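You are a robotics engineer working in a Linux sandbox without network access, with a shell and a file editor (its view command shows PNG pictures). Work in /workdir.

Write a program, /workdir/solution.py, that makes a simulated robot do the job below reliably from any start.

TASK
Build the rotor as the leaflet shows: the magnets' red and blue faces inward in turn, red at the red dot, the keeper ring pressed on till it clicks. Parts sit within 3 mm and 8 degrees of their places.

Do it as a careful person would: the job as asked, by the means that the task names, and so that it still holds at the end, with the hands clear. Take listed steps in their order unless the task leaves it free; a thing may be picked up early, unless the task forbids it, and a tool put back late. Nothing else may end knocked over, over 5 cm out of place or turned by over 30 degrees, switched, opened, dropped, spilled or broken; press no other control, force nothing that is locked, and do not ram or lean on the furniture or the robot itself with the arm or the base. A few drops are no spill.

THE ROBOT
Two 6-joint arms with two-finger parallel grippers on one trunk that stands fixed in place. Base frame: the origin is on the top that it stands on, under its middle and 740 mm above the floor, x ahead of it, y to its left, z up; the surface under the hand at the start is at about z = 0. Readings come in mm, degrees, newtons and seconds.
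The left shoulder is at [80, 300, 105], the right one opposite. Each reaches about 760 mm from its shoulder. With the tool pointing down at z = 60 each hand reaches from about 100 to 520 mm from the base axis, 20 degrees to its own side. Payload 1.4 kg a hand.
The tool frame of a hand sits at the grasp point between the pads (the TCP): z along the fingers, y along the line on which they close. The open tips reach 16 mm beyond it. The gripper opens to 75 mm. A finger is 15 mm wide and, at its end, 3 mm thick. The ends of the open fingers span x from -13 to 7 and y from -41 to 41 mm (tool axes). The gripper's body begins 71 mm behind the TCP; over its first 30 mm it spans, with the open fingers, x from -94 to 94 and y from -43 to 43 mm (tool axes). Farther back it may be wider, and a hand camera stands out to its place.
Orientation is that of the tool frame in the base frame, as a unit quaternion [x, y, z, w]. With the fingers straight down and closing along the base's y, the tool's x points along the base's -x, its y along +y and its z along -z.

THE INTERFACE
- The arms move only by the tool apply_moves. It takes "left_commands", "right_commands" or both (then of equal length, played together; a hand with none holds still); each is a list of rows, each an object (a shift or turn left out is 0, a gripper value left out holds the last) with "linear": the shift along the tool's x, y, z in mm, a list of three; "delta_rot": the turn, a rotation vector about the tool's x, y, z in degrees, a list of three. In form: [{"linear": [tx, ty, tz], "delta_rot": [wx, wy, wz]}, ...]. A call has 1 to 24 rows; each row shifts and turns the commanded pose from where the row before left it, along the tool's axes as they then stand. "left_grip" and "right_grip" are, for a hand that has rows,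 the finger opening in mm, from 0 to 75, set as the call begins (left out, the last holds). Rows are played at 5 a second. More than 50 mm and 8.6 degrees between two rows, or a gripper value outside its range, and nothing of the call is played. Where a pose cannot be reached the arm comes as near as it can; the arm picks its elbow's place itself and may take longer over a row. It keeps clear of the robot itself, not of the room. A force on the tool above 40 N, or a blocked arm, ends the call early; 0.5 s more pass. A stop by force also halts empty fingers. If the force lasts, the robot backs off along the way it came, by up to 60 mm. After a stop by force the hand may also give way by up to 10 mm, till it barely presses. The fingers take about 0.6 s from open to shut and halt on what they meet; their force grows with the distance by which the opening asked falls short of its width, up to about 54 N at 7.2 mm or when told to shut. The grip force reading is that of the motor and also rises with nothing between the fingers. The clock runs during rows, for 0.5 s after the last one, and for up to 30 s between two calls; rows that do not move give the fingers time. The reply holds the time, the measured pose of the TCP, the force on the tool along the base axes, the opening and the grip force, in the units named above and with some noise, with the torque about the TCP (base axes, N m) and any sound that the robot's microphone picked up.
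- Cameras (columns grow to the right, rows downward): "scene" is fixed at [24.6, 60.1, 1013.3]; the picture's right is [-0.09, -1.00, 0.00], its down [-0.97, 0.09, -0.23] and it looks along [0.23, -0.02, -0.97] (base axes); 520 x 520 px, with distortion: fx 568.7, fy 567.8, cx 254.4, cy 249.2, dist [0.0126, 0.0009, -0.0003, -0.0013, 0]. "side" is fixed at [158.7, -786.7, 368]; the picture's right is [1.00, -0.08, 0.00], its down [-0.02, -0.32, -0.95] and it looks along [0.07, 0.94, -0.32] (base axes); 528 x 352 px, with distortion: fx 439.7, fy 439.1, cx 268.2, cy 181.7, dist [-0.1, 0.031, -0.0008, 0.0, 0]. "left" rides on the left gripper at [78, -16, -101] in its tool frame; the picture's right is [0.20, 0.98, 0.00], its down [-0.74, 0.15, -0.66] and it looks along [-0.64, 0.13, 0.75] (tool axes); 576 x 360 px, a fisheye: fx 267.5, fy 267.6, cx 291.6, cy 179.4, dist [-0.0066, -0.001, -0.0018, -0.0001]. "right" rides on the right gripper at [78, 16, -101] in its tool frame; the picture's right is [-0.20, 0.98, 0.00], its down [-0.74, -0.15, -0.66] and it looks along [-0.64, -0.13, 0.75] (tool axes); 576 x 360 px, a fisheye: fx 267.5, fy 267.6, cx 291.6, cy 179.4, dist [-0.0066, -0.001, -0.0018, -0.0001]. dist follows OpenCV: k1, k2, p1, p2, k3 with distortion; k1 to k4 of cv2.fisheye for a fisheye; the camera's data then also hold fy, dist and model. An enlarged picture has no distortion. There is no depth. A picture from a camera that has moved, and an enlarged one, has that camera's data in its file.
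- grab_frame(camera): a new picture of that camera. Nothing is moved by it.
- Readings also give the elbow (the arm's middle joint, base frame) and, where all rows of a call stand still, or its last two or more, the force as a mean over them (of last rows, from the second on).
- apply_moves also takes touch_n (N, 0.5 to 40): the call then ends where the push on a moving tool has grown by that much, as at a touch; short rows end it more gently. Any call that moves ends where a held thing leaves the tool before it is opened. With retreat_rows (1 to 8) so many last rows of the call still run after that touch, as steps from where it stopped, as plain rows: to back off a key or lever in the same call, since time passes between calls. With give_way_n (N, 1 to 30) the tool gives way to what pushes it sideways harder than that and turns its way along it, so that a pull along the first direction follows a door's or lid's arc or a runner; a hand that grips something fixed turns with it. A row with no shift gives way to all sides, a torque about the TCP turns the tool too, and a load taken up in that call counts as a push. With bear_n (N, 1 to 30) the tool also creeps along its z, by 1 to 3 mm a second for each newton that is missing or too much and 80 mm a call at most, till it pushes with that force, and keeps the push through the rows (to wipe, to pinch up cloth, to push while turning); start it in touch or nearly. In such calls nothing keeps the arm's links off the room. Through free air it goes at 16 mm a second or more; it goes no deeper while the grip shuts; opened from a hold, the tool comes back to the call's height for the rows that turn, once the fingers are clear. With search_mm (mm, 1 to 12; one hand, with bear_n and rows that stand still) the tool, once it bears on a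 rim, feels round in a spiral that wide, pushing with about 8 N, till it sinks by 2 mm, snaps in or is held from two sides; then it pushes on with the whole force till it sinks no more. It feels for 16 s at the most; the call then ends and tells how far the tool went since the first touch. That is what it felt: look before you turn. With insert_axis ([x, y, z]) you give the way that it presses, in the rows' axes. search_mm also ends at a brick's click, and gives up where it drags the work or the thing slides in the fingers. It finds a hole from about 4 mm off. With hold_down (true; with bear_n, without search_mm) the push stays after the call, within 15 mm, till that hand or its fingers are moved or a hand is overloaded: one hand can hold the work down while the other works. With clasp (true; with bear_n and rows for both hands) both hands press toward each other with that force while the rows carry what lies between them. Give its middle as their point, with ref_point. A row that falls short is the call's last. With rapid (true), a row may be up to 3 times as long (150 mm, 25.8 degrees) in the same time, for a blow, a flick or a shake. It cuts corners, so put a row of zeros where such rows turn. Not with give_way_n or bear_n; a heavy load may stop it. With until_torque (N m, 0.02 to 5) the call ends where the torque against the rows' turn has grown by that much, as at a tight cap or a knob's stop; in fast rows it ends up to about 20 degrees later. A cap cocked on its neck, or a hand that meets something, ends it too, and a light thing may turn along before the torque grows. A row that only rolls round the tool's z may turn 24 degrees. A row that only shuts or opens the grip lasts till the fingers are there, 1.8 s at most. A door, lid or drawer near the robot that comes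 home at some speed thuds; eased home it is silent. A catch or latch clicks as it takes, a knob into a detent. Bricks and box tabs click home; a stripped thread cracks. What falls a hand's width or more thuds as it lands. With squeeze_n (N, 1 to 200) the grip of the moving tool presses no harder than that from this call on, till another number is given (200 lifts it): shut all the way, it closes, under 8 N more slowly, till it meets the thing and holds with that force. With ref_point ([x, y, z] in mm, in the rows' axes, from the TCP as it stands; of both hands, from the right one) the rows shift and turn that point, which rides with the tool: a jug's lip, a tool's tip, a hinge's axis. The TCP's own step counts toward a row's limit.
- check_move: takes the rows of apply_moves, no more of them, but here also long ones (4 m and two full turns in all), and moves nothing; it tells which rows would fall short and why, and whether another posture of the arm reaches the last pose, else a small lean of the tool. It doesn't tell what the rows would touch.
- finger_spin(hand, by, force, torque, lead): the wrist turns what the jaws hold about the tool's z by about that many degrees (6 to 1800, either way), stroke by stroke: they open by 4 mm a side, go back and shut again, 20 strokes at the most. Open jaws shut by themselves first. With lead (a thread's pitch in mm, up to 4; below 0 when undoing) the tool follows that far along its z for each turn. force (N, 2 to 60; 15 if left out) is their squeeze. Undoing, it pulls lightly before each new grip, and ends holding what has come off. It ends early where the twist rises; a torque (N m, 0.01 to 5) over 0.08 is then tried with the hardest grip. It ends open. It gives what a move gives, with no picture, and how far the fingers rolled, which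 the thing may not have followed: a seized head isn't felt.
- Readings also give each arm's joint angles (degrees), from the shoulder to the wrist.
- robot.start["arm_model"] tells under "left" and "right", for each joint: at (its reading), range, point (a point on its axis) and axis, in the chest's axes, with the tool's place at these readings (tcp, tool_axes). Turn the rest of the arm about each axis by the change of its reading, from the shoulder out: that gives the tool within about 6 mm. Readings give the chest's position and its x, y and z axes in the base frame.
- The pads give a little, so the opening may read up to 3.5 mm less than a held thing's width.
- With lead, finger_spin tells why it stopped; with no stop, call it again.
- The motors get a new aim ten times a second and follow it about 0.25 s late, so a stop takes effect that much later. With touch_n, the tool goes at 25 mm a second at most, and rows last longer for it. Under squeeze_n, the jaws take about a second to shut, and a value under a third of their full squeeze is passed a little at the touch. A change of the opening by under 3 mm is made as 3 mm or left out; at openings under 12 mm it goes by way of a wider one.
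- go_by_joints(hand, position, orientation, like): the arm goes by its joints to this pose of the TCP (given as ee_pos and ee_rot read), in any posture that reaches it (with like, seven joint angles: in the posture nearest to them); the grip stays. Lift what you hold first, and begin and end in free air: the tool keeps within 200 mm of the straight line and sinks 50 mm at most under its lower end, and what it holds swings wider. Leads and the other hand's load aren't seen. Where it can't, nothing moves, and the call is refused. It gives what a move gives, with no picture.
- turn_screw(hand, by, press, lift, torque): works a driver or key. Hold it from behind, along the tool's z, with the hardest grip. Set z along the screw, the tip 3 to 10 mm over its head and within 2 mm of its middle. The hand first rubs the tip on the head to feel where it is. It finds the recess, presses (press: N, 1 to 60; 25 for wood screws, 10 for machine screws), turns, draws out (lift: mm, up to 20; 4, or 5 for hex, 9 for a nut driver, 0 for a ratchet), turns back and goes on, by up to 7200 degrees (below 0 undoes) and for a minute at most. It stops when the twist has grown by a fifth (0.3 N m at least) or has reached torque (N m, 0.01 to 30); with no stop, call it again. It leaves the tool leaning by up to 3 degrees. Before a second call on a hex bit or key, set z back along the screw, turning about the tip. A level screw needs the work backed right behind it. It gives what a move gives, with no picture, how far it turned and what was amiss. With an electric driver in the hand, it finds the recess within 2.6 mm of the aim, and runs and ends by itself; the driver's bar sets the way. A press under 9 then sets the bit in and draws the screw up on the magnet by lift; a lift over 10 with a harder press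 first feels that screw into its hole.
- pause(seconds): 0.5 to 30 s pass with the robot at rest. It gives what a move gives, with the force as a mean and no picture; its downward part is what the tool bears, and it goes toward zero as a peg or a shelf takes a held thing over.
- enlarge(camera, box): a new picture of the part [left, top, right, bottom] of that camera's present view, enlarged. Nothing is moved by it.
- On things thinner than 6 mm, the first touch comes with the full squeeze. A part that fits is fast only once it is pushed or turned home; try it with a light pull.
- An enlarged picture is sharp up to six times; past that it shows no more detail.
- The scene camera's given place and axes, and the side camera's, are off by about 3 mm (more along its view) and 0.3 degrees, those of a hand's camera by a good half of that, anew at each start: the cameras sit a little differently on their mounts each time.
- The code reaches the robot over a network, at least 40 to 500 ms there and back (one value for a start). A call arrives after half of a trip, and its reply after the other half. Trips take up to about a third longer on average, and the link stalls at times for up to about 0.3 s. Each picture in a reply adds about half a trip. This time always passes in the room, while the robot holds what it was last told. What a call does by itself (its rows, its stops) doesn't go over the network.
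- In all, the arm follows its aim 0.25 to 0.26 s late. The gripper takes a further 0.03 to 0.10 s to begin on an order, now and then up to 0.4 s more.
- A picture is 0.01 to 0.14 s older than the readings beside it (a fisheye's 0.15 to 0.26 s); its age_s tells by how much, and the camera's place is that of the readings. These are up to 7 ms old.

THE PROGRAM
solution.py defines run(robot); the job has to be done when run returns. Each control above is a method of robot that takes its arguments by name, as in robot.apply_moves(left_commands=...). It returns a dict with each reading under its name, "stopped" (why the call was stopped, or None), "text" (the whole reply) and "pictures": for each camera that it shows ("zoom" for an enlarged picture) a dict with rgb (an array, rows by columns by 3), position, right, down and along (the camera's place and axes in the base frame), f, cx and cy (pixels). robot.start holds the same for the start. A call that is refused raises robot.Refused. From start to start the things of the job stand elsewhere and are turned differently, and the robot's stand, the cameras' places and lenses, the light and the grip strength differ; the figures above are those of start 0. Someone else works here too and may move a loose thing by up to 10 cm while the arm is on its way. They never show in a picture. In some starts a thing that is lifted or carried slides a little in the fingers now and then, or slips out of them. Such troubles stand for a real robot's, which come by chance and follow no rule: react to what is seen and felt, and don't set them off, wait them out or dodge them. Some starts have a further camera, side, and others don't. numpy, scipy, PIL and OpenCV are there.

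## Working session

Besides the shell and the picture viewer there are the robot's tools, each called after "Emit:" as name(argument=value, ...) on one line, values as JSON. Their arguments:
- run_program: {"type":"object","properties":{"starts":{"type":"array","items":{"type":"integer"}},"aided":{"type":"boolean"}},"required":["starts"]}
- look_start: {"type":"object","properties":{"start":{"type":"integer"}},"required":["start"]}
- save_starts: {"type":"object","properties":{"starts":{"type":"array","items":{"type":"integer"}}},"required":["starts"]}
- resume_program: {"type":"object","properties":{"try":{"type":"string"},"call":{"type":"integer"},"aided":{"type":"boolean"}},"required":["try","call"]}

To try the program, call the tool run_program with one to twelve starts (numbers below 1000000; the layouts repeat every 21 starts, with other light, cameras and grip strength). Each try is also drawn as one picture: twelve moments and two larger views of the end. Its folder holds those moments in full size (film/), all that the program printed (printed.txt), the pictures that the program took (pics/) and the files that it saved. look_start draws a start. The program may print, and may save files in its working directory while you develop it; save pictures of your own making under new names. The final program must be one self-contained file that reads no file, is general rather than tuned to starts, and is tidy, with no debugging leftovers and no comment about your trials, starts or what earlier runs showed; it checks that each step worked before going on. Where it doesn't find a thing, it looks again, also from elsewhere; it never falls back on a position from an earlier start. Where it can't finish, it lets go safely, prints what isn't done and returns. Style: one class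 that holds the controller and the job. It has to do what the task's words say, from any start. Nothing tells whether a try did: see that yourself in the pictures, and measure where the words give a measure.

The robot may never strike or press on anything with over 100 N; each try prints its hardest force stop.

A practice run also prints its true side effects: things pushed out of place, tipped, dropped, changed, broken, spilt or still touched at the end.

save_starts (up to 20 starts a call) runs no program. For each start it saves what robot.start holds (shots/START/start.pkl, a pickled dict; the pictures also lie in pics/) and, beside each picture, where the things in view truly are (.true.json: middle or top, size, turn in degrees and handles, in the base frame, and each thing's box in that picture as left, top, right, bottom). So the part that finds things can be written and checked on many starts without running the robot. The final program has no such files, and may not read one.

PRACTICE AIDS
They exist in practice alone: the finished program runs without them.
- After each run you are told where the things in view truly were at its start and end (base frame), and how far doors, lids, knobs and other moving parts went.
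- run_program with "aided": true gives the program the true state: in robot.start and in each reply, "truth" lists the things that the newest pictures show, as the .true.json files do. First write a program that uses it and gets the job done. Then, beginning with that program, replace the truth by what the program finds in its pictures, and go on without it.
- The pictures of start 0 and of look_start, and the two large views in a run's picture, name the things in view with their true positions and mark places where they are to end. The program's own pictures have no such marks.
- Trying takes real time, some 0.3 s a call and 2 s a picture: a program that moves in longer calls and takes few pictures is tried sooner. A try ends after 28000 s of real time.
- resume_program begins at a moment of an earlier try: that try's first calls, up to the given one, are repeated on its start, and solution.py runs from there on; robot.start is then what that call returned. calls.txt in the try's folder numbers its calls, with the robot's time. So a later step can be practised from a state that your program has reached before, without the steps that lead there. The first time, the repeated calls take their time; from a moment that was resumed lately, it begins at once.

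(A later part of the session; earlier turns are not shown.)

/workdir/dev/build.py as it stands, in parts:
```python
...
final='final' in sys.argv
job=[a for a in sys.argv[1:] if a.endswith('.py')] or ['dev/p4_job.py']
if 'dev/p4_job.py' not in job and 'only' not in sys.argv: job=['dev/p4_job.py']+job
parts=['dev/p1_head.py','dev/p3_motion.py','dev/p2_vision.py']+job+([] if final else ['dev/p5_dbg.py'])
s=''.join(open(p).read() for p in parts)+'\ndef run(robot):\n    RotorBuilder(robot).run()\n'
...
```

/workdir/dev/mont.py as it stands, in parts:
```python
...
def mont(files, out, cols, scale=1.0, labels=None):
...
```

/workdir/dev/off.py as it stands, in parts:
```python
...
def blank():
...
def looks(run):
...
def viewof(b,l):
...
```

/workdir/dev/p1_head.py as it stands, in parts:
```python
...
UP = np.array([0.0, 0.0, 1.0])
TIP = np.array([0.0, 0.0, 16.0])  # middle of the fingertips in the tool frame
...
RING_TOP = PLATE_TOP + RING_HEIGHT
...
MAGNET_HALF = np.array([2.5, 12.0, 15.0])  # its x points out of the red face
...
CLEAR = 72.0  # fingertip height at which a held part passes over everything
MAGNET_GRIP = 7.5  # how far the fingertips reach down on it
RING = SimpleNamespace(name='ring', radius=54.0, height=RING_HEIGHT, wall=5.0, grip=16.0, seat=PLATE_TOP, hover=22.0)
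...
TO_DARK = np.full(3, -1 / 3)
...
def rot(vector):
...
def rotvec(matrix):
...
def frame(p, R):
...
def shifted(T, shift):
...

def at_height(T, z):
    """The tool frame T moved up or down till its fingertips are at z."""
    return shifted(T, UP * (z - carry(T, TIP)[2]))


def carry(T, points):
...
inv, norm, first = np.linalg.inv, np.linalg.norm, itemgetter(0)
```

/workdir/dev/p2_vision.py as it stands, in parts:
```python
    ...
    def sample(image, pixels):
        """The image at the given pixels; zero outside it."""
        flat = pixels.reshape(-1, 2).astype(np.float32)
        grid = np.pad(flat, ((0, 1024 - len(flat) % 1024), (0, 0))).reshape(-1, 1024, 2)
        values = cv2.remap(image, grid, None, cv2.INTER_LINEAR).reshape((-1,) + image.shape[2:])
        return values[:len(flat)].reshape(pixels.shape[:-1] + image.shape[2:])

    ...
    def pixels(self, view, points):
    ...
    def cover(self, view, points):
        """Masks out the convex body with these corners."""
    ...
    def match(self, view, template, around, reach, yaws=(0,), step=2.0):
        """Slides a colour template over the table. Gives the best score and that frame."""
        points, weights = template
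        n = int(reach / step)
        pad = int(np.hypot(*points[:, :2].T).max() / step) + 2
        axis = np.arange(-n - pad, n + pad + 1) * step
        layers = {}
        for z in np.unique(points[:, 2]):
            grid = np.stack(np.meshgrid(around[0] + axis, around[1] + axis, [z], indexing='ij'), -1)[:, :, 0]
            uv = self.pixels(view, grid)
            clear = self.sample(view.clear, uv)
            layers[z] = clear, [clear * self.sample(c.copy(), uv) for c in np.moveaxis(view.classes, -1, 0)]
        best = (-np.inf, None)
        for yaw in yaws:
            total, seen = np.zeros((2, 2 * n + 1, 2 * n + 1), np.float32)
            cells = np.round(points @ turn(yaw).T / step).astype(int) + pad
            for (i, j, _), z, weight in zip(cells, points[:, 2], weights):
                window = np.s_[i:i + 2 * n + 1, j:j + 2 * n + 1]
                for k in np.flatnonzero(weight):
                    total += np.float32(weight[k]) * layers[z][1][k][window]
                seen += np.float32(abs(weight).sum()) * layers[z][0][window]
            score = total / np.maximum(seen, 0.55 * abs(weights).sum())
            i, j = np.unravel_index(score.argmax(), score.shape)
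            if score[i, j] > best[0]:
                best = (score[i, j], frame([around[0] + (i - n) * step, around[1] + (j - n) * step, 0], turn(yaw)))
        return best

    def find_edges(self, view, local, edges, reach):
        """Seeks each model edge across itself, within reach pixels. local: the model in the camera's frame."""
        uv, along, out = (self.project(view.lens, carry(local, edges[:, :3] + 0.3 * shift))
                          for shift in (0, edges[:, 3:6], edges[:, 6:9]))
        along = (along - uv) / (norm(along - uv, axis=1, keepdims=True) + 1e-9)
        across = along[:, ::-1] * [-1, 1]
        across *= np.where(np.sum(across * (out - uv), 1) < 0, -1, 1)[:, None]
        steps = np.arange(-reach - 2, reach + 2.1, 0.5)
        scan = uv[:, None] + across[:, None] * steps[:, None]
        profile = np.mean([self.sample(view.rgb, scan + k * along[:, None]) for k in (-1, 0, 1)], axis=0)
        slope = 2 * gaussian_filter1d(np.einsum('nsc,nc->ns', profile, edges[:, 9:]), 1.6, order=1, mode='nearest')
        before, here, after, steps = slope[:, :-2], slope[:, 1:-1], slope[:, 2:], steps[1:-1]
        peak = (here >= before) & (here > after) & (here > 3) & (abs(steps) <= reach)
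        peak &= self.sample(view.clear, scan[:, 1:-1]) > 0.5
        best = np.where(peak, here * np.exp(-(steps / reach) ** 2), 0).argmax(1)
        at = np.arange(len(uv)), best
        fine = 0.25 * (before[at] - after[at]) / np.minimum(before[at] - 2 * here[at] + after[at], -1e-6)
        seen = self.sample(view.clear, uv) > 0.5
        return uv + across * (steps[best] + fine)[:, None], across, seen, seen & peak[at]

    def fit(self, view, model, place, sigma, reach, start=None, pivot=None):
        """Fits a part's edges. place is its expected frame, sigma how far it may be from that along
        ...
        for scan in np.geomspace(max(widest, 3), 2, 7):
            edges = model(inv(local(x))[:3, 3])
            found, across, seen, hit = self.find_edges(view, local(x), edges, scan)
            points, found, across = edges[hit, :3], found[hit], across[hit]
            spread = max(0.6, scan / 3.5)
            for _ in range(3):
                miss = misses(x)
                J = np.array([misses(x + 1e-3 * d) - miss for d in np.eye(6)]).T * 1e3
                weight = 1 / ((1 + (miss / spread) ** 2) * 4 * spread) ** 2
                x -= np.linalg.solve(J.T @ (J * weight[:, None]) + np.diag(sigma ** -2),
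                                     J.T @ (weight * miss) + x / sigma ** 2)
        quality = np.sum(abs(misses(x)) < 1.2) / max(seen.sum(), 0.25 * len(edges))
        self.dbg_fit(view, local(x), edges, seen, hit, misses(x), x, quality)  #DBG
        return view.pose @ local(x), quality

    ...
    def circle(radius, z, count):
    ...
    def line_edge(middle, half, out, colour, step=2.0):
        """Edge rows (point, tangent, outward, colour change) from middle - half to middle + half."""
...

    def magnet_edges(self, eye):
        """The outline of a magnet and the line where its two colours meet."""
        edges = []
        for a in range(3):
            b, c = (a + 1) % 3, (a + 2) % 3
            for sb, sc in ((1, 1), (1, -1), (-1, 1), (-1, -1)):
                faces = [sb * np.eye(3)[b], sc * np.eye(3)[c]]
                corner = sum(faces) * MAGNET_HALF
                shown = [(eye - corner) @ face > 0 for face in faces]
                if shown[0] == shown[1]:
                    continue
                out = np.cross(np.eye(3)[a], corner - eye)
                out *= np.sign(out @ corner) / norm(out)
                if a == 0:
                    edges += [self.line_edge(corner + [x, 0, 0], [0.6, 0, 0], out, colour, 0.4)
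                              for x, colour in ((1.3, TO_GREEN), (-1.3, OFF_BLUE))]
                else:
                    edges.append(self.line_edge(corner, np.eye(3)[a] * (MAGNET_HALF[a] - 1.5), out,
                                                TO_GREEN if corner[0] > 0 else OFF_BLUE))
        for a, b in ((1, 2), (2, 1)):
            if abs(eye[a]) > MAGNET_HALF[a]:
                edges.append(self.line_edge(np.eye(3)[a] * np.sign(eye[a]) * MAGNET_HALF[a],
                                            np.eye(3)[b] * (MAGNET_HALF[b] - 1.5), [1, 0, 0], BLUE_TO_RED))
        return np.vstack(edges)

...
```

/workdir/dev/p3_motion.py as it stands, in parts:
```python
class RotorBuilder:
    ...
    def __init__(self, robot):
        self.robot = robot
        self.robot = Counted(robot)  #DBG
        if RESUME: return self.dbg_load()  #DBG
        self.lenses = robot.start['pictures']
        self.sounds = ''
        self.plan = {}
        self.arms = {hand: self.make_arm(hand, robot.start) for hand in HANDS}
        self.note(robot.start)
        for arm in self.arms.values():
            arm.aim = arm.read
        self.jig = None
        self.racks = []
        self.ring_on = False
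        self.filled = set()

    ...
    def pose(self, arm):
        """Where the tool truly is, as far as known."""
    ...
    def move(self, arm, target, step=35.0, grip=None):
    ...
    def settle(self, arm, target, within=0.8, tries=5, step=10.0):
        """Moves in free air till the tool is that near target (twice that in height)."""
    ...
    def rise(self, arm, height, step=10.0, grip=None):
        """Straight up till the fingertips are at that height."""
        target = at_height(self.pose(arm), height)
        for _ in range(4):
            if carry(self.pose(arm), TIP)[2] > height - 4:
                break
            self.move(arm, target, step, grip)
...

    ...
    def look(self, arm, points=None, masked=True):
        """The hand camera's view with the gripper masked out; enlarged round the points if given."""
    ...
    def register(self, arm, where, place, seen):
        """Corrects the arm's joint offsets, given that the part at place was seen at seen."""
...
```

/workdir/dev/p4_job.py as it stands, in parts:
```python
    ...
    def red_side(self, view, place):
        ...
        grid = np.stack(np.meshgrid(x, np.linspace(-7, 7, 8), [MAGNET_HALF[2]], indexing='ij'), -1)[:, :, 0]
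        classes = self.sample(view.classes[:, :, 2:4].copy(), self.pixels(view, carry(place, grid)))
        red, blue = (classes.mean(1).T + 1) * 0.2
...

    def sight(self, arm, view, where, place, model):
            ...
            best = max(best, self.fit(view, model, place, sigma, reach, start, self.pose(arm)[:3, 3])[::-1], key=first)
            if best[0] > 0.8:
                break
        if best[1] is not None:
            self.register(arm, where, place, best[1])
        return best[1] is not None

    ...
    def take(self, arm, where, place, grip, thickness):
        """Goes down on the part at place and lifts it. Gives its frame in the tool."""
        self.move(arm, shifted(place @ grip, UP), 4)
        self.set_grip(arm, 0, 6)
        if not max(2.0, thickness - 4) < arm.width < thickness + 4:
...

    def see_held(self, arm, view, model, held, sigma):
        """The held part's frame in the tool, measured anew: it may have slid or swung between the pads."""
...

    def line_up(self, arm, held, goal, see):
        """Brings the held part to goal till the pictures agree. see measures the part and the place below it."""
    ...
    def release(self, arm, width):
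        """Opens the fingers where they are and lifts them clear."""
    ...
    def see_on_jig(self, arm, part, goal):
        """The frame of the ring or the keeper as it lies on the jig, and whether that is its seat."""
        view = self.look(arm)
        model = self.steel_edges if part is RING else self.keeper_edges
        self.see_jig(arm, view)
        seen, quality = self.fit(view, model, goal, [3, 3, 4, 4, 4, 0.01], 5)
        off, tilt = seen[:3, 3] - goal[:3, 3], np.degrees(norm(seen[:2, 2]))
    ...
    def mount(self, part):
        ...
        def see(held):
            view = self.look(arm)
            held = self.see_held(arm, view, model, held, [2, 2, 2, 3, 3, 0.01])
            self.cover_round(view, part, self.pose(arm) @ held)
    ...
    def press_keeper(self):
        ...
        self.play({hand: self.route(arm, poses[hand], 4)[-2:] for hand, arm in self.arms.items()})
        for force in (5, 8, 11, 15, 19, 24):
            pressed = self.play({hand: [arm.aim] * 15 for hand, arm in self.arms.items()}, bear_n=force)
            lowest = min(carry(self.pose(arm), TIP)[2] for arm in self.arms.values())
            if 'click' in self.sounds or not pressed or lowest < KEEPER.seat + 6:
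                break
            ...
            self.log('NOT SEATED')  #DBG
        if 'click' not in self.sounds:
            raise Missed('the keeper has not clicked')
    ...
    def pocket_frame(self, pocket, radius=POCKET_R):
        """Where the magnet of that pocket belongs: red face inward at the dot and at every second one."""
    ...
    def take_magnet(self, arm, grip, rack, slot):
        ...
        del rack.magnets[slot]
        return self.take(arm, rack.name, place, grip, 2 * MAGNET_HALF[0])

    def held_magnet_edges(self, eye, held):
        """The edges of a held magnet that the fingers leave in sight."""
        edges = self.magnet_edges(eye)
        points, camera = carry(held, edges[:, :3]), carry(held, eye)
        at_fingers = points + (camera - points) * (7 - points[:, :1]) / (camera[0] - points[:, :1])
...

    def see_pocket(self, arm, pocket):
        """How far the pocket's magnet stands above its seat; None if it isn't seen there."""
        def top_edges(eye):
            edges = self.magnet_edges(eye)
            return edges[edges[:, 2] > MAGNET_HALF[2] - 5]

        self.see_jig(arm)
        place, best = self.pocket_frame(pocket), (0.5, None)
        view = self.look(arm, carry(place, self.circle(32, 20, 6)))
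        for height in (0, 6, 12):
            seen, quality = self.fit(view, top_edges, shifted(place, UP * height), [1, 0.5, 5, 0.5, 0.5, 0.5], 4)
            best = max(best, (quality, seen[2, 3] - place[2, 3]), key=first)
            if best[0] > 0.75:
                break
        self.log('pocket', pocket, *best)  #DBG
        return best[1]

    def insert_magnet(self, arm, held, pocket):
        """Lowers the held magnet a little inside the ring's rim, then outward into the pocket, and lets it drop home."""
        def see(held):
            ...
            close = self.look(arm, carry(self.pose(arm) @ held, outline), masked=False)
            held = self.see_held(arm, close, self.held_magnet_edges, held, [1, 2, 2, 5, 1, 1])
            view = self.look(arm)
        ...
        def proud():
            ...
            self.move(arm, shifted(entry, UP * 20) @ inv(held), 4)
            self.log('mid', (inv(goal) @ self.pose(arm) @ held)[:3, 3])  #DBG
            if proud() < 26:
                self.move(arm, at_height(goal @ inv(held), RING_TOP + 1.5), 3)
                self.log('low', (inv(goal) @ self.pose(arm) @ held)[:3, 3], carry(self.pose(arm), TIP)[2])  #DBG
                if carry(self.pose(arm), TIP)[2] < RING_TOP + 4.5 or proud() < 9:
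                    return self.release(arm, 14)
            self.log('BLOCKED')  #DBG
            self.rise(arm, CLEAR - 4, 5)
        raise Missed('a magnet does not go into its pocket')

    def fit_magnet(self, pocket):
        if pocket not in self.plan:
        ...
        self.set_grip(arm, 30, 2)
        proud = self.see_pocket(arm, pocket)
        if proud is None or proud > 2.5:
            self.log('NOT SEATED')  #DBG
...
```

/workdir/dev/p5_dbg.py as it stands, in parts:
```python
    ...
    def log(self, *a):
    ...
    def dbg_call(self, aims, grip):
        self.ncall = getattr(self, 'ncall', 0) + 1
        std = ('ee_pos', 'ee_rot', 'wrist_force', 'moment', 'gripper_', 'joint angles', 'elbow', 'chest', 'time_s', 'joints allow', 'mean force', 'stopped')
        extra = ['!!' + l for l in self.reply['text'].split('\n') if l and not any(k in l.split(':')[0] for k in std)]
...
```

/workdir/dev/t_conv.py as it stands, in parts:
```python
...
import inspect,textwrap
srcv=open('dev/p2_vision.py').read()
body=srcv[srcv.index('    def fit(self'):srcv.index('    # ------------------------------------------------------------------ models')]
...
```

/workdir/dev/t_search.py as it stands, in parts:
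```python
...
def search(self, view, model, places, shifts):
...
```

```bash
cd /workdir && cp -r dev dev_bak017 && python3 - <<'EOF'
import re
def sub(path, a, b, n=1):
    s=open(path).read(); assert s.count(a)>=1, (path,a); open(path,'w').write(s.replace(a,b) if n==0 else s.replace(a,b,n))
V,J,H,M='dev/p2_vision.py','dev/p4_job.py','dev/p1_head.py','dev/p3_motion.py'
sub(V,'weight = 1 / ((1 + (miss / spread) ** 2) * 4 * spread) ** 2','weight = 0.1 / (spread ** 2 + miss ** 2)')
sub(V,'''    def find_edges(self''','''    def search(self, view, edges, place, shifts, width=0.35):
        """Of place moved by each of the shifts, the frame at which the edges show most plainly, and a score up to 1."""
        inside, outside = (self.pixels(view, carry(place, edges[:, :3] + side * edges[:, 6:9]) + shifts[:, None])
                           for side in (-width, width))
        change = np.sum((self.sample(view.rgb, outside) - self.sample(view.rgb, inside)) * edges[:, 9:], -1)
        clear = self.sample(view.clear, inside)
        score = (np.clip(change / 50, 0, 1) * clear).sum(1) / np.maximum(clear.sum(1), 0.5 * len(edges))
        return score.max(), shifted(place, shifts[score.argmax()])

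    def find_edges(self''')
sub(H,'''def at_height(T, z):
    """The tool frame T moved up or down till its fingertips are at z."""
    return shifted(T, UP * (z - carry(T, TIP)[2]))
''','''def tip_height(T):
    """How high the lowest corner of the fingertips is with the tool at T."""
    return carry(T, TIP)[2] - 5.5 * abs(T[2, 0])


def at_height(T, z):
    """The tool frame T moved up or down till its fingertips are at z."""
    return shifted(T, UP * (z - tip_height(T)))


def grid(T, reach, step):
    """Shifts along the axes of the frame T, up to reach each way."""
    axes = [np.linspace(-r, r, 2 * round(r / step) + 1) for r in reach]
    return np.array(list(product(*axes))) @ T[:3, :3].T
''')
sub(H,'MAGNET_GRIP = 7.5','MAGNET_GRIP = 7.0')
for p in (V,J): 
    s=open(p).read(); s=re.sub(r'\bgrid = np.stack','points = np.stack',s) if p==J else s; open(p,'w').write(s)
sub(J,'carry(place, grid)','carry(place, points)')
sub(V,'grid = np.pad(flat','padded = np.pad(flat'); sub(V,'cv2.remap(image, grid,','cv2.remap(image, padded,')
sub(V,'grid = np.stack(np.meshgrid(around','plane = np.stack(np.meshgrid(around'); sub(V,'self.pixels(view, grid)','self.pixels(view, plane)')
sub(M,"carry(self.pose(arm), TIP)[2]","tip_height(self.pose(arm))",0)
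sub(J,"carry(self.pose(arm), TIP)[2]","tip_height(self.pose(arm))",0)
sub(J,'''            if best[0] > 0.8:
                break
        if best[1] is not None:
            self.register(arm, where, place, best[1])
''','''            if best[0] > 0.9:
                break
        if best[1] is not None:
            self.register(arm, where, place, best[1])
            view.pose = place @ inv(best[1]) @ view.pose
''')
s=open(J).read()
a=s.index('    def see_held('); b=s.index('    def line_up(')
s=s[:a]+'''    def see_held(self, arm, view, model, held, sigma, play):
        """The held part's frame in the tool, measured anew: it may have slid or swung between the pads.
        With play, it is first sought that far across them."""
        tool, pads, best = self.pose(arm), TIP - [0, 0, 4], (0.45, held)
        for slide, swing in ((0, 0), (4, 0), (2, 10), (2, -10), (8, 0), (3, 22), (3, -22), (4, 36), (4, -36)):
            R = rot([0, swing, 0])
            guess = frame(pads - R @ pads + [0, 0, slide], R) @ held
            edges = model(carry(inv(tool @ guess), view.pose[:3, 3]), guess)
            start = self.search(view, edges, tool @ guess, grid(tool, [play, play / 5, 0], 0.3))[1]
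            seen, quality = self.fit(view, lambda eye: model(eye, guess), start, sigma, 1.5 if play else 5,
                                     None, carry(tool, TIP))
            best = max(best, (quality - 0.1 * (slide > 0), inv(tool) @ seen), key=first)
            if best[0] > (0.62 if model == self.held_ring_edges else 0.8):
                break
        self.log('held', best[0], 'moved', (inv(held) @ best[1])[:3, 3], rotvec((inv(held) @ best[1])[:3, :3]))  #DBG
        return best[1]

'''+s[b:]
s=s.replace("[2, 2, 2, 3, 3, 0.01])","[2, 2, 2, 3, 3, 0.01], 0)").replace("[1, 2, 2, 5, 1, 1])","[0.5, 1, 2, 4, 1, 1], 5)")
s=s.replace('''        return self.take(arm, rack.name, place, grip, 2 * MAGNET_HALF[0])
''','''        held = self.take(arm, rack.name, place, grip, 2 * MAGNET_HALF[0])
        return self.between_pads(held, 0)

    @staticmethod
    def between_pads(held, axis):
        """The held magnet's frame once the pads have centred it and squared that axis of it."""
        tilt = np.cross(held[:3, axis], [0, np.sign(held[1, axis]), 0])
        return frame(held[:3, 3] * [1, 0, 1], rot(np.degrees(tilt)) @ held[:3, :3])
''')
s=s.replace('''        self.move(arm, shifted(place @ grip, UP), 4)
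''','''        self.settle(arm, place @ grip, 1.3, 2, 4)
''')
s=s.replace('''        edges = self.magnet_edges(eye)
        points, camera = carry(held''','''        edges = self.magnet_edges(eye, creases=True)
        points, camera = carry(held''')
a=s.index('    def see_pocket('); b=s.index('    def insert_magnet(')
s=s[:a]+'''    def see_pocket(self, arm, pocket):
        """Whether the pocket's magnet is seen at its seat."""
        def top_edges(eye):
            edges = self.magnet_edges(eye)
            return edges[edges[:, 2] > MAGNET_HALF[2] - 5]

        self.see_jig(arm)
        place = self.pocket_frame(pocket)
        view = self.look(arm, carry(place, self.circle(32, 20, 6)))
        score, start = self.search(view, top_edges(carry(inv(place), view.pose[:3, 3])), place, grid(place, [2.4, 1.5, 0], 0.3))
        seen, quality = self.fit(view, top_edges, start, [0.5, 0.5, 1, 1, 1, 1.5], 1.5)
        self.log('pocket', pocket, score, quality, (inv(place) @ seen)[:3, 3])  #DBG
        return quality > 0.7

'''+s[b:]
a=s.index("            self.log('mid'"); b=s.index("            self.log('BLOCKED')")
s=s[:a]+'''            self.log('mid', (inv(goal) @ self.pose(arm) @ held)[:3, 3])  #DBG
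            for push in (0.5, 4):
                if proud() > (26 if push < 1 else 15):
                    break
                self.move(arm, at_height(goal @ inv(held), RING_TOP - push), 3)
                self.log('low0', (inv(goal) @ self.pose(arm) @ held)[:3, 3], tip_height(self.pose(arm)))  #DBG
                see_jig(held)
                self.log('low', (inv(goal) @ self.pose(arm) @ held)[:3, 3], tip_height(self.pose(arm)))  #DBG
                if tip_height(self.pose(arm)) < RING_TOP + 1.5 or proud() < 9:
                    return self.release(arm, 14)
'''+s[b:]
s=s.replace('''            view = self.look(arm)
            self.cover(view, carry(self.pose(arm) @ held, np.array(list(product((-1, 1), repeat=3))) * (MAGNET_HALF + 1)))
            return held, self.see_jig(arm, view)
''','''            return held, see_jig(held)

        def see_jig(held):
            view = self.look(arm)
            self.cover(view, carry(self.pose(arm) @ held, np.array(list(product((-1, 1), repeat=3))) * (MAGNET_HALF + 1)))
            return self.see_jig(arm, view)
''')
s=s.replace('''        proud = self.see_pocket(arm, pocket)
        if proud is None or proud > 2.5:''','''        if not self.see_pocket(arm, pocket):''')
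s=s.replace("'click' in self.sounds","self.sounds").replace("'click' not in self.sounds","not self.sounds")
s=s.replace("(5, 8, 11, 15, 19, 24)","(5, 8, 11, 14, 17)")
open(J,'w').write(s)
sub(V,'''    def magnet_edges(self, eye):''','''    def magnet_edges(self, eye, creases=False):''')
sub(V,'''                if shown[0] == shown[1]:
                    continue
                out = np.cross(np.eye(3)[a], corner - eye)
''','''                out = np.cross(np.eye(3)[a], corner - eye)
                if creases and a == 0 and all(shown):
                    edges.append(self.line_edge(corner, [1.8, 0, 0], out * np.sign(out[2] * sc) / norm(out), 2 * TO_DARK, 0.5))
                if shown[0] == shown[1]:
                    continue
''')
sub('dev/p5_dbg.py',"'mean force', 'stopped')","'mean force', 'stopped', 'stops so far')")
EOF
cat > dev/t_held.py <<'EOF'
exec(open('dev/off.py').read())
b=blank(); ims=[]; R_=[]
logs=[]; b.log=lambda *a: logs.append(a)
os.chdir('/tmp')
for s in (1,3,4,7,9):
  L=looks(f'/workdir/runs/017_start{s}')
  for n,l in L.items():
    if l['hand'] and not l['lens'].get('model') and 3<l['width']<6:
        v=viewof(b,l); v.clear[4:-4,4:-4]=1
        tool=l['tool']; local,x,q=l['fits'][0]
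        held=b.between_pads(inv(tool)@v.pose@local,0)
        b.pose=lambda arm:tool; logs.clear()
        h=b.see_held(None,v,b.held_magnet_edges,held,[0.5,1,2,4,1,1],5)
        d=inv(held)@h; R_.append([logs[-1][1],len(logs)-1,*d[:3,3],*rotvec(d[:3,:3])])
        if logs[-1][1]<0.8: print(s,n,np.array(R_[-1]))
        if (s,n) in ((1,75),(4,107),(7,40),(9,35)): ims.append('/tmp/fit_%03d_0.jpg'%n); os.rename(ims[-1],'/tmp/k%d.jpg'%s); ims[-1]='/tmp/k%d.jpg'%s
R_=np.array(R_); print(len(R_),R_.mean(0),R_.std(0))
mont(ims,'/workdir/dev/m.png',4,0.5)
EOF
python3 dev/t_held.py
```

```text
7 46 [ 0.74  9.    0.19 -0.12 -0.4  -0.27 -0.03 -0.06]
7 82 [ 0.79  9.    0.85 -3.4  -3.46 -2.58 -0.18  0.02]
150 [ 0.96  1.11 -0.04 -0.14 -0.2  -0.07 -0.    0.01] [0.05 0.92 0.37 0.91 0.4  0.89 0.31 0.22]
```

View /workdir/dev/m.png

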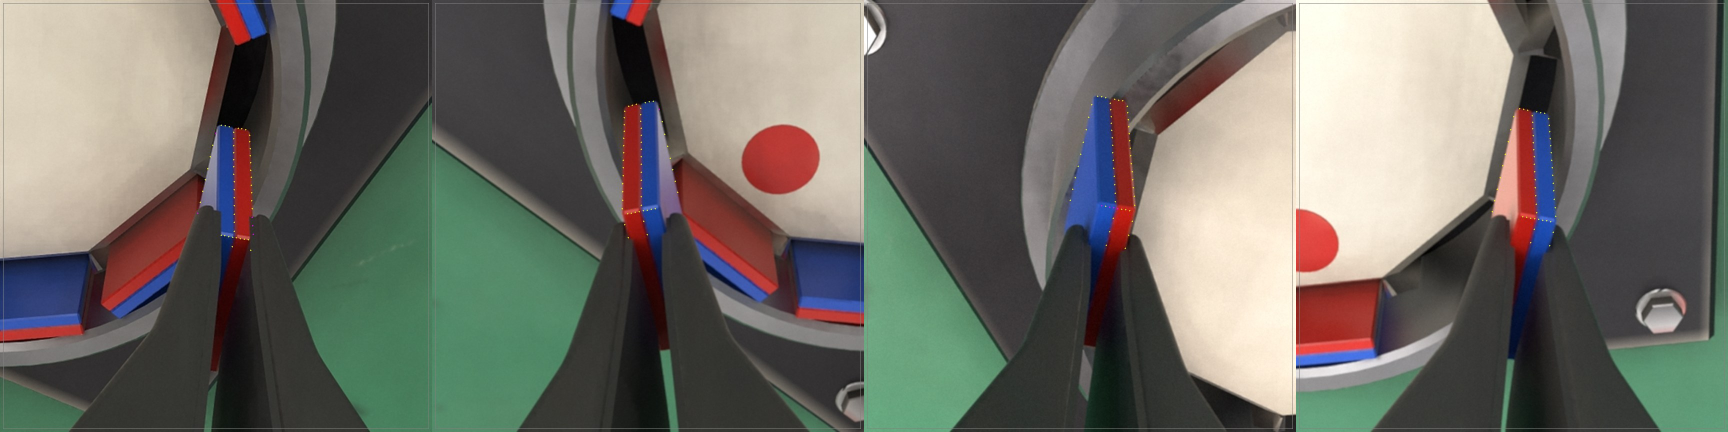

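```bash
cd /workdir && sed -i 's/quality - 0.1 \* (slide > 0)/quality - 0.15 * (slide > 0)/; s/else 0.8):/else 0.72):/' dev/p4_job.py && python3 dev/build.py && cat > dev/sum.py <<'EOF'
import re,sys,glob,numpy as np
for f in sorted(glob.glob(f'runs/{sys.argv[1]}_start*/log.txt'),key=lambda f:int(re.search(r'start(\d+)',f)[1])):
    T=open(f).read(); out=[]
    for l in T.split('\n'):
        l=re.sub(' +',' ',l)
        m=re.match(r'\[ *(\d+) p(\d+)\] held ([\d.]+) moved \[(.*)\] \[(.*)\]',l)
        if m:
            t=np.array(m[4].split(),float); r=np.array(m[5].split(),float)
            if abs(t).max()>2.5 or abs(r).max()>5 or float(m[3])<0.6: out.append(l)
        elif re.search('MISSED|NOT SEATED|BLOCKED|STRAY',l): out.append(l[:120])
        elif ' mv ' in l and not l.rstrip().endswith(']') and 'heard: snap' not in l: out.append(re.sub(r'tilt.*?F \[.*?\]','',l)[:170])
    low=np.array([[*map(float,a.split()),float(z)] for a,z in re.findall(r'\] low \[(.*?)\] ([\d.]+)',T)]).reshape(-1,4)
    pk=np.array(re.findall(r'\] pocket \d ([\d.]+) ([\d.]+)',T),float).reshape(-1,2)
    print(f.split('/')[1],'lows',len(low),'maxproud',low[:,2].max(initial=0),'max t',abs(low[:,1]).max(initial=0),'pockets',len(pk),pk.min(0,initial=1),'snap' if 'snap' in T else 'NO SNAP',*out[:int(sys.argv[2]) if len(sys.argv)>2 else 8],sep=' | ')
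EOF
```

```text
(no output)
```

Emit:
run_program(starts=[8,10,11,13,14,15,16,17,18,19], aided=true)

```text
start 8: the program ran to its end; ended at 744 s after 594 calls; force stops 0; side effects: none; picture: runs/019_start8/film.png
truly, at the start (base frame, mm): steel rotor ring middle [388.0, 207.0, 15.0], turned 104.0 degrees; rotor magnet middle [235.0, 285.0, 20.0], turned -90.0 degrees; rotor magnet middle [235.0, 245.0, 20.0], turned -90.0 degrees; rotor magnet middle [235.0, 205.0, 20.0], turned 90.0 degrees; rotor magnet middle [235.0, 165.0, 20.0], turned -90.0 degrees; rotor magnet middle [235.0, 125.0, 20.0], turned 90.0 degrees; rotor magnet middle [235.0, -165.0, 20.0], turned 90.0 degrees; rotor magnet middle [235.0, -205.0, 20.0], turned 90.0 degrees; rotor magnet middle [235.0, -245.0, 20.0], turned -90.0 degrees; rotor magnet middle [235.0, -285.0, 20.0], turned 90.0 degrees; rotor magnet middle [235.0, -325.0, 20.0], turned -90.0 degrees; keeper ring middle [356.0, -275.0, 6.0], turned 137.0 degrees; leaflet middle [577.0, -160.0, 133.0], turned -91.0 degrees
truly, at the end (base frame, mm): steel rotor ring middle [320.0, -20.0, 25.0], turned 77.0 degrees; rotor magnet middle [358.0, 8.0, 25.0], turned 126.0 degrees; rotor magnet middle [335.0, -65.0, 25.0], turned -162.0 degrees; rotor magnet middle [282.0, -47.0, 25.0], turned 126.0 degrees; rotor magnet middle [334.0, 25.0, 25.0], turned -18.0 degrees; rotor magnet middle [282.0, 8.0, 25.0], turned 55.0 degrees; rotor magnet middle [358.0, -48.0, 25.0], turned 54.0 degrees; rotor magnet middle [305.0, -65.0, 25.0], turned -18.0 degrees; rotor magnet middle [272.0, -20.0, 25.0], turned -90.0 degrees; rotor magnet middle [305.0, 25.0, 25.0], turned -162.0 degrees; rotor magnet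 middle [367.0, -20.0, 25.0], turned -90.0 degrees; keeper ring middle [320.0, -20.0, 40.0], turned 167.0 degrees
The rotor is built.

start 10: the program ran to its end; ended at 568 s after 498 calls; force stops 0; side effects: none; picture: runs/019_start10/film.png
truly, at the start (base frame, mm): steel rotor ring middle [357.0, 211.0, 15.0], turned 132.0 degrees; rotor magnet middle [235.0, 335.0, 20.0], turned -90.0 degrees; rotor magnet middle [235.0, 295.0, 20.0], turned -90.0 degrees; rotor magnet middle [235.0, 255.0, 20.0], turned 90.0 degrees; rotor magnet middle [235.0, 215.0, 20.0], turned -90.0 degrees; rotor magnet middle [235.0, 175.0, 20.0], turned 90.0 degrees; rotor magnet middle [235.0, -115.0, 20.0], turned 90.0 degrees; rotor magnet middle [235.0, -155.0, 20.0], turned 90.0 degrees; rotor magnet middle [235.0, -195.0, 20.0], turned -90.0 degrees; rotor magnet middle [235.0, -235.0, 20.0], turned 90.0 degrees; rotor magnet middle [235.0, -275.0, 20.0], turned -90.0 degrees; keeper ring middle [372.0, -178.0, 6.0], turned 133.0 degrees; leaflet middle [642.0, 12.0, 133.0], turned -86.0 degrees
truly, at the end (base frame, mm): steel rotor ring middle [320.0, 30.0, 25.0], turned 104.0 degrees; rotor magnet middle [358.0, 58.0, 25.0], turned 126.0 degrees; rotor magnet middle [334.0, 75.0, 25.0], turned -17.0 degrees; rotor magnet middle [367.0, 30.0, 25.0], turned -90.0 degrees; rotor magnet middle [358.0, 2.0, 25.0], turned 54.0 degrees; rotor magnet middle [306.0, -15.0, 25.0], turned -18.0 degrees; rotor magnet middle [273.0, 30.0, 25.0], turned -90.0 degrees; rotor magnet middle [282.0, 2.0, 25.0], turned 126.0 degrees; rotor magnet middle [334.0, -15.0, 25.0], turned -162.0 degrees; keeper ring middle [320.0, 30.0, 40.0], turned 148.0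 degrees
The rotor is built.

start 11: the program ran to its end; ended at 559 s after 434 calls; force stops 0; side effects: none; picture: runs/019_start11/film.png
truly, at the start (base frame, mm): steel rotor ring middle [369.0, 199.0, 15.0], turned 82.0 degrees; rotor magnet middle [235.0, 335.0, 20.0], turned -90.0 degrees; rotor magnet middle [235.0, 295.0, 20.0], turned -90.0 degrees; rotor magnet middle [235.0, 255.0, 20.0], turned 90.0 degrees; rotor magnet middle [235.0, 215.0, 20.0], turned -90.0 degrees; rotor magnet middle [235.0, 175.0, 20.0], turned 90.0 degrees; rotor magnet middle [235.0, -115.0, 20.0], turned 90.0 degrees; rotor magnet middle [235.0, -155.0, 20.0], turned 90.0 degrees; rotor magnet middle [235.0, -195.0, 20.0], turned -90.0 degrees; rotor magnet middle [235.0, -235.0, 20.0], turned 90.0 degrees; rotor magnet middle [235.0, -275.0, 20.0], turned -90.0 degrees; keeper ring middle [413.0, -166.0, 6.0], turned -135.0 degrees; leaflet middle [648.0, -45.0, 133.0], turned -87.0 degrees
truly, at the end (base frame, mm): steel rotor ring middle [320.0, 30.0, 25.0], turned 57.0 degrees; rotor magnet middle [305.0, 75.0, 25.0], turned -162.0 degrees; rotor magnet middle [358.0, 2.0, 25.0], turned 54.0 degrees; rotor magnet middle [335.0, 75.0, 25.0], turned -18.0 degrees; rotor magnet middle [367.0, 30.0, 25.0], turned -89.0 degrees; rotor magnet middle [282.0, 58.0, 25.0], turned 54.0 degrees; rotor magnet middle [281.0, 2.0, 25.0], turned 126.0 degrees; rotor magnet middle [306.0, -15.0, 25.0], turned -18.0 degrees; rotor magnet middle [273.0, 30.0, 25.0], turned -90.0 degrees; rotor magnet middle [334.0, -15.0, 25.0], turned -162.0 degrees; rotor magnet middle [358.0, 58.0, 25.0], turned 127.0 degrees; keeper ring middle [320.0, 30.0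, 40.0], turned -135.0 degrees
The rotor is built.

start 13: the program ran to its end; ended at 700 s after 421 calls; force stops 0; side effects: none; picture: runs/019_start13/film.png
truly, at the start (base frame, mm): steel rotor ring middle [412.0, 272.0, 15.0], turned 107.0 degrees; rotor magnet middle [235.0, 335.0, 20.0], turned -90.0 degrees; rotor magnet middle [235.0, 295.0, 20.0], turned -90.0 degrees; rotor magnet middle [235.0, 255.0, 20.0], turned 90.0 degrees; rotor magnet middle [235.0, 215.0, 20.0], turned -90.0 degrees; rotor magnet middle [235.0, 175.0, 20.0], turned 90.0 degrees; rotor magnet middle [235.0, -115.0, 20.0], turned 90.0 degrees; rotor magnet middle [235.0, -155.0, 20.0], turned 90.0 degrees; rotor magnet middle [235.0, -195.0, 20.0], turned -90.0 degrees; rotor magnet middle [235.0, -235.0, 20.0], turned 90.0 degrees; rotor magnet middle [235.0, -275.0, 20.0], turned -90.0 degrees; keeper ring middle [406.0, -172.0, 6.0], turned 68.0 degrees; leaflet middle [620.0, -57.0, 133.0], turned -93.0 degrees
truly, at the end (base frame, mm): steel rotor ring middle [320.0, 30.0, 25.0], turned 68.0 degrees; rotor magnet middle [358.0, 58.0, 25.0], turned 126.0 degrees; rotor magnet middle [305.0, 75.0, 25.0], turned -161.0 degrees; rotor magnet middle [334.0, 75.0, 25.0], turned -18.0 degrees; rotor magnet middle [367.0, 30.0, 25.0], turned -90.0 degrees; rotor magnet middle [358.0, 2.0, 25.0], turned 54.0 degrees; rotor magnet middle [305.0, -15.0, 25.0], turned -18.0 degrees; rotor magnet middle [273.0, 30.0, 25.0], turned -90.0 degrees; rotor magnet middle [282.0, 2.0, 25.0], turned 127.0 degrees; rotor magnet middle [334.0, -15.0, 25.0], turned -162.0 degrees; keeper ring middle [320.0, 30.0, 40.0], turned 81.0 degrees; long axle middle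 [235.0, -965.0, 101.0], turned -90.0 degrees
The rotor is built.

start 14: the program ran to its end; ended at 619 s after 464 calls; force stops 0; side effects: none; picture: runs/019_start14/film.png
truly, at the start (base frame, mm): steel rotor ring middle [379.0, 267.0, 15.0], turned -133.0 degrees; rotor magnet middle [235.0, 335.0, 20.0], turned -90.0 degrees; rotor magnet middle [235.0, 295.0, 20.0], turned -90.0 degrees; rotor magnet middle [235.0, 255.0, 20.0], turned 90.0 degrees; rotor magnet middle [235.0, 215.0, 20.0], turned -90.0 degrees; rotor magnet middle [235.0, 175.0, 20.0], turned 90.0 degrees; rotor magnet middle [235.0, -115.0, 20.0], turned 90.0 degrees; rotor magnet middle [235.0, -155.0, 20.0], turned 90.0 degrees; rotor magnet middle [235.0, -195.0, 20.0], turned -90.0 degrees; rotor magnet middle [235.0, -235.0, 20.0], turned 90.0 degrees; rotor magnet middle [235.0, -275.0, 20.0], turned -90.0 degrees; keeper ring middle [387.0, -170.0, 6.0], turned -154.0 degrees; leaflet middle [628.0, -91.0, 133.0], turned -87.0 degrees
truly, at the end (base frame, mm): steel rotor ring middle [320.0, 30.0, 25.0], turned -168.0 degrees; rotor magnet middle [359.0, 58.0, 25.0], turned 126.0 degrees; rotor magnet middle [359.0, 2.0, 25.0], turned 54.0 degrees; rotor magnet middle [282.0, 58.0, 25.0], turned 54.0 degrees; rotor magnet middle [305.0, 75.0, 25.0], turned -162.0 degrees; rotor magnet middle [368.0, 30.0, 25.0], turned -90.0 degrees; rotor magnet middle [282.0, 2.0, 25.0], turned 126.0 degrees; rotor magnet middle [306.0, -15.0, 25.0], turned -18.0 degrees; rotor magnet middle [273.0, 30.0, 25.0], turned -90.0 degrees; rotor magnet middle [335.0, 75.0, 25.0], turned -17.0 degrees; rotor magnet middle [335.0, -15.0, 25.0], turned -162.0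 degrees; keeper ring middle [320.0, 30.0, 40.0], turned -142.0 degrees; long axle middle [235.0, -965.0, 101.0], turned -90.0 degrees
The rotor is built.

start 15: the program ran to its end; ended at 506 s after 424 calls; force stops 0; side effects: none; picture: runs/019_start15/film.png
truly, at the start (base frame, mm): steel rotor ring middle [399.0, 268.0, 15.0], turned -145.0 degrees; rotor magnet middle [235.0, 335.0, 20.0], turned -90.0 degrees; rotor magnet middle [235.0, 295.0, 20.0], turned -90.0 degrees; rotor magnet middle [235.0, 255.0, 20.0], turned 90.0 degrees; rotor magnet middle [235.0, 215.0, 20.0], turned -90.0 degrees; rotor magnet middle [235.0, 175.0, 20.0], turned 90.0 degrees; rotor magnet middle [235.0, -115.0, 20.0], turned 90.0 degrees; rotor magnet middle [235.0, -155.0, 20.0], turned 90.0 degrees; rotor magnet middle [235.0, -195.0, 20.0], turned -90.0 degrees; rotor magnet middle [235.0, -235.0, 20.0], turned 90.0 degrees; rotor magnet middle [235.0, -275.0, 20.0], turned -90.0 degrees; keeper ring middle [393.0, -158.0, 6.0], turned -50.0 degrees; leaflet middle [628.0, -1.0, 133.0], turned -84.0 degrees
truly, at the end (base frame, mm): steel rotor ring middle [320.0, 30.0, 25.0], turned 177.0 degrees; rotor magnet middle [358.0, 58.0, 25.0], turned 126.0 degrees; rotor magnet middle [306.0, 75.0, 25.0], turned -162.0 degrees; rotor magnet middle [335.0, 75.0, 25.0], turned -18.0 degrees; rotor magnet middle [367.0, 30.0, 25.0], turned -89.0 degrees; rotor magnet middle [282.0, 58.0, 25.0], turned 54.0 degrees; rotor magnet middle [359.0, 2.0, 25.0], turned 55.0 degrees; rotor magnet middle [305.0, -15.0, 25.0], turned -17.0 degrees; rotor magnet middle [281.0, 2.0, 25.0], turned 126.0 degrees; rotor magnet middle [334.0, -15.0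, 25.0], turned -162.0 degrees; keeper ring middle [320.0, 30.0, 40.0], turned -36.0 degrees
The rotor is built.

start 16: the program ran to its end; ended at 681 s after 565 calls; force stops 0; side effects: none; picture: runs/019_start16/film.png
truly, at the start (base frame, mm): steel rotor ring middle [379.0, 251.0, 15.0], turned -97.0 degrees; rotor magnet middle [235.0, 335.0, 20.0], turned -90.0 degrees; rotor magnet middle [235.0, 295.0, 20.0], turned -90.0 degrees; rotor magnet middle [235.0, 255.0, 20.0], turned 90.0 degrees; rotor magnet middle [235.0, 215.0, 20.0], turned -90.0 degrees; rotor magnet middle [235.0, 175.0, 20.0], turned 90.0 degrees; rotor magnet middle [235.0, -115.0, 20.0], turned 90.0 degrees; rotor magnet middle [235.0, -155.0, 20.0], turned 90.0 degrees; rotor magnet middle [235.0, -195.0, 20.0], turned -90.0 degrees; rotor magnet middle [235.0, -235.0, 20.0], turned 90.0 degrees; rotor magnet middle [235.0, -275.0, 20.0], turned -90.0 degrees; keeper ring middle [350.0, -258.0, 6.0], turned 123.0 degrees; leaflet middle [618.0, -4.0, 133.0], turned -102.0 degrees
truly, at the end (base frame, mm): steel rotor ring middle [320.0, 30.0, 25.0], turned -132.0 degrees; rotor magnet middle [358.0, 57.0, 25.0], turned 126.0 degrees; rotor magnet middle [306.0, 74.0, 25.0], turned -162.0 degrees; rotor magnet middle [334.0, 75.0, 25.0], turned -18.0 degrees; rotor magnet middle [367.0, 30.0, 25.0], turned -90.0 degrees; rotor magnet middle [281.0, 58.0, 25.0], turned 54.0 degrees; rotor magnet middle [358.0, 2.0, 25.0], turned 54.0 degrees; rotor magnet middle [305.0, -15.0, 25.0], turned -17.0 degrees; rotor magnet middle [273.0, 30.0, 25.0], turned -90.0 degrees; rotor magnet middle [282.0, 2.0, 25.0], turned 126.0 degrees; rotor magnet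 middle [335.0, -15.0, 25.0], turned -162.0 degrees; keeper ring middle [320.0, 30.0, 40.0], turned 120.0 degrees
The rotor is built.

start 17: the program ran to its end; ended at 710 s after 475 calls; force stops 0; side effects: none; picture: runs/019_start17/film.png
truly, at the start (base frame, mm): steel rotor ring middle [404.0, 231.0, 15.0], turned 33.0 degrees; rotor magnet middle [235.0, 335.0, 20.0], turned -90.0 degrees; rotor magnet middle [235.0, 295.0, 20.0], turned -90.0 degrees; rotor magnet middle [235.0, 255.0, 20.0], turned 90.0 degrees; rotor magnet middle [235.0, 215.0, 20.0], turned -90.0 degrees; rotor magnet middle [235.0, 175.0, 20.0], turned 90.0 degrees; rotor magnet middle [235.0, -115.0, 20.0], turned 90.0 degrees; rotor magnet middle [235.0, -155.0, 20.0], turned 90.0 degrees; rotor magnet middle [235.0, -195.0, 20.0], turned -90.0 degrees; rotor magnet middle [235.0, -235.0, 20.0], turned 90.0 degrees; rotor magnet middle [235.0, -275.0, 20.0], turned -90.0 degrees; keeper ring middle [388.0, -226.0, 6.0], turned 26.0 degrees; leaflet middle [651.0, -15.0, 133.0], turned -97.0 degrees
truly, at the end (base frame, mm): steel rotor ring middle [320.0, 30.0, 25.0], turned -1.0 degrees; rotor magnet middle [306.0, 75.0, 25.0], turned -163.0 degrees; rotor magnet middle [358.0, 58.0, 25.0], turned 126.0 degrees; rotor magnet middle [334.0, 75.0, 25.0], turned -18.0 degrees; rotor magnet middle [367.0, 30.0, 25.0], turned -90.0 degrees; rotor magnet middle [282.0, 58.0, 25.0], turned 54.0 degrees; rotor magnet middle [358.0, 2.0, 25.0], turned 54.0 degrees; rotor magnet middle [305.0, -15.0, 25.0], turned -18.0 degrees; rotor magnet middle [273.0, 30.0, 25.0], turned -90.0 degrees; rotor magnet middle [335.0, -15.0, 25.0], turned -162.0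 degrees; rotor magnet middle [282.0, 3.0, 25.0], turned 126.0 degrees; keeper ring middle [320.0, 30.0, 40.0], turned 57.0 degrees; long axle middle [235.0, -965.0, 101.0], turned -90.0 degrees
The rotor is built.

start 18: the program ran to its end; ended at 604 s after 410 calls; force stops 0; side effects: none; picture: runs/019_start18/film.png
truly, at the start (base frame, mm): steel rotor ring middle [407.0, 242.0, 15.0], turned -79.0 degrees; rotor magnet middle [235.0, 335.0, 20.0], turned -90.0 degrees; rotor magnet middle [235.0, 295.0, 20.0], turned -90.0 degrees; rotor magnet middle [235.0, 255.0, 20.0], turned 90.0 degrees; rotor magnet middle [235.0, 215.0, 20.0], turned -90.0 degrees; rotor magnet middle [235.0, 175.0, 20.0], turned 90.0 degrees; rotor magnet middle [235.0, -115.0, 20.0], turned 90.0 degrees; rotor magnet middle [235.0, -155.0, 20.0], turned 90.0 degrees; rotor magnet middle [235.0, -195.0, 20.0], turned -90.0 degrees; rotor magnet middle [235.0, -235.0, 20.0], turned 90.0 degrees; rotor magnet middle [235.0, -275.0, 20.0], turned -90.0 degrees; keeper ring middle [387.0, -160.0, 6.0], turned 98.0 degrees; leaflet middle [625.0, -75.0, 133.0], turned -79.0 degrees
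truly, at the end (base frame, mm): steel rotor ring middle [320.0, 30.0, 25.0], turned -111.0 degrees; rotor magnet middle [358.0, 58.0, 25.0], turned 127.0 degrees; rotor magnet middle [358.0, 2.0, 25.0], turned 54.0 degrees; rotor magnet middle [367.0, 30.0, 25.0], turned -89.0 degrees; rotor magnet middle [281.0, 2.0, 25.0], turned 126.0 degrees; rotor magnet middle [306.0, -15.0, 25.0], turned -18.0 degrees; rotor magnet middle [273.0, 30.0, 25.0], turned -89.0 degrees; rotor magnet middle [335.0, 75.0, 25.0], turned -18.0 degrees; rotor magnet middle [334.0, -15.0, 25.0], turned -162.0 degrees; keeper ring middle [320.0, 30.0, 40.0], turned 111.0 degrees
The rotor is built.

start 19: the program ran to its end; ended at 518 s after 403 calls; force stops 0; side effects: none; picture: runs/019_start19/film.png
truly, at the start (base frame, mm): steel rotor ring middle [387.0, 201.0, 15.0], turned 70.0 degrees; rotor magnet middle [235.0, 335.0, 20.0], turned -90.0 degrees; rotor magnet middle [235.0, 295.0, 20.0], turned -90.0 degrees; rotor magnet middle [235.0, 255.0, 20.0], turned 90.0 degrees; rotor magnet middle [235.0, 215.0, 20.0], turned -90.0 degrees; rotor magnet middle [235.0, 175.0, 20.0], turned 90.0 degrees; rotor magnet middle [235.0, -115.0, 20.0], turned 90.0 degrees; rotor magnet middle [235.0, -155.0, 20.0], turned 90.0 degrees; rotor magnet middle [235.0, -195.0, 20.0], turned -90.0 degrees; rotor magnet middle [235.0, -235.0, 20.0], turned 90.0 degrees; rotor magnet middle [235.0, -275.0, 20.0], turned -90.0 degrees; keeper ring middle [373.0, -232.0, 6.0], turned 15.0 degrees; leaflet middle [641.0, 165.0, 133.0], turned -92.0 degrees
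truly, at the end (base frame, mm): steel rotor ring middle [320.0, 30.0, 25.0], turned 43.0 degrees; rotor magnet middle [358.0, 57.0, 25.0], turned 127.0 degrees; rotor magnet middle [334.0, 75.0, 25.0], turned -18.0 degrees; rotor magnet middle [367.0, 30.0, 25.0], turned -90.0 degrees; rotor magnet middle [282.0, 58.0, 25.0], turned 55.0 degrees; rotor magnet middle [359.0, 2.0, 25.0], turned 54.0 degrees; rotor magnet middle [305.0, -15.0, 25.0], turned -18.0 degrees; rotor magnet middle [273.0, 30.0, 25.0], turned -90.0 degrees; rotor magnet middle [282.0, 3.0, 25.0], turned 126.0 degrees; rotor magnet middle [334.0, -15.0, 25.0], turned -162.0 degrees; keeper ring middle [320.0, 30.0, 40.0], turned 38.0 degrees; long axle middle [235.0, -965.0, 101.0], turned -90.0 degrees
The rotor is built.
```

```bash
cd /workdir && python3 dev/sum.py 019
```

```text
019_start8 | lows | 26 | maxproud | 17.2 | max t | 2.0 | pockets | 10 | [0.89 0.85] | snap | [ 221 p58] BLOCKED | [ 231 p64] BLOCKED | [ 249 p74] BLOCKED | [ 418 p126] BLOCKED | [ 518 p160] BLOCKED | [ 527 p166] BLOCKED | [ 536 p172] BLOCKED | [ 548 p178] BLOCKED
019_start10 | lows | 21 | maxproud | 13.8 | max t | 3.3 | pockets | 10 | [0.92 0.91] | snap | [ 271 p80] held 0.62 moved [ 1. -1.3 -4.2] [ 1.2 -1.7 0.3] | [ 286 p89] BLOCKED | [ 288 p90] held 0.48 moved [-0.9 1.3 -1.2] [-8.7 -0. -0.1] | [ 290 p91] mv l 4 tip [360.7 57.3 74.4]  !!left hand out of reach, approached as far as the arm can: row 3 (row 3: joint 4 at its end (1 is at the shoulder); short by 4.0 | [ 290 p91] mv l 2 tip [361.2 57. 74.2]  !!left hand out of reach, approached as far as the arm can: row 1 (row 1: joint 4 at its end (1 is at the shoulder); short by 4.0  | [ 291 p91] mv l 2 tip [360. 57.5 73.4]  !!left hand out of reach, approached as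 far as the arm can: row 1 (row 1: joint 4 at its end (1 is at the shoulder); short by 4.0  | [ 310 p103] BLOCKED | [ 314 p103] mv l 4 tip [361.2 58. 57.2]  !!left hand out of reach, approached as far as the arm can: row 1 (row 1: joint 4 at its end (1 is at the shoulder); short by 4.0
019_start11 | lows | 12 | maxproud | 10.8 | max t | 1.4 | pockets | 10 | [0.93 0.91] | snap | [ 465 p131] mv r 10 tip [303.4 -56. 71.8]  stopped in row 7 (right hand): the held thing left the tool; the commanded pose is now the measured one | [ 465 p131] MISSED a part slipped out of the fingers | [ 494 p135] held 0.91 moved [ 0.1 -2.7 0.9] [-5.1 4.4 0. ]
019_start13 | lows | 12 | maxproud | 11.6 | max t | 0.7 | pockets | 10 | [0.96 0.88] | snap
019_start14 | lows | 21 | maxproud | 12.2 | max t | 1.2 | pockets | 10 | [0.94 0.88] | snap | [ 58 p15] held 0.58 moved [-0.2 -0.1 0.3] [0. 0.2 0. ] | [ 113 p28] BLOCKED | [ 129 p36] BLOCKED | [ 140 p42] BLOCKED | [ 283 p82] BLOCKED | [ 300 p92] BLOCKED
019_start15 | lows | 14 | maxproud | 10.2 | max t | 0.7 | pockets | 10 | [0.88 0.88] | snap | [ 231 p72] BLOCKED
019_start16 | lows | 35 | maxproud | 11.8 | max t | 1.0 | pockets | 10 | [0.95 0.88] | snap | [ 109 p32] BLOCKED | [ 233 p71] BLOCKED | [ 244 p77] BLOCKED | [ 290 p94] BLOCKED | [ 306 p104] BLOCKED | [ 318 p110] BLOCKED | [ 329 p116] BLOCKED | [ 331 p116] MISSED a magnet does not go into its pocket
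019_start17 | lows | 12 | maxproud | 16.5 | max t | 0.8 | pockets | 10 | [0.95 0.91] | snap | [ 44 p11] mv l 10 tip [339.6 246.4 47.9]  stopped in row 6 (left hand): the held thing left the tool; the commanded pose is now the measured one | [ 44 p11] MISSED a part slipped out of the fingers | [ 282 p64] BLOCKED | [ 617 p144] MISSED the keeper is no longer where it was
019_start18 | lows | 11 | maxproud | 10.6 | max t | 1.0 | pockets | 10 | [0.95 0.85] | snap | [ 455 p114] held 0.96 moved [-0.2 3.2 0. ] [-0.4 0.6 0. ]
019_start19 | lows | 12 | maxproud | 10.6 | max t | 0.7 | pockets | 10 | [0.94 0.88] | snap
```

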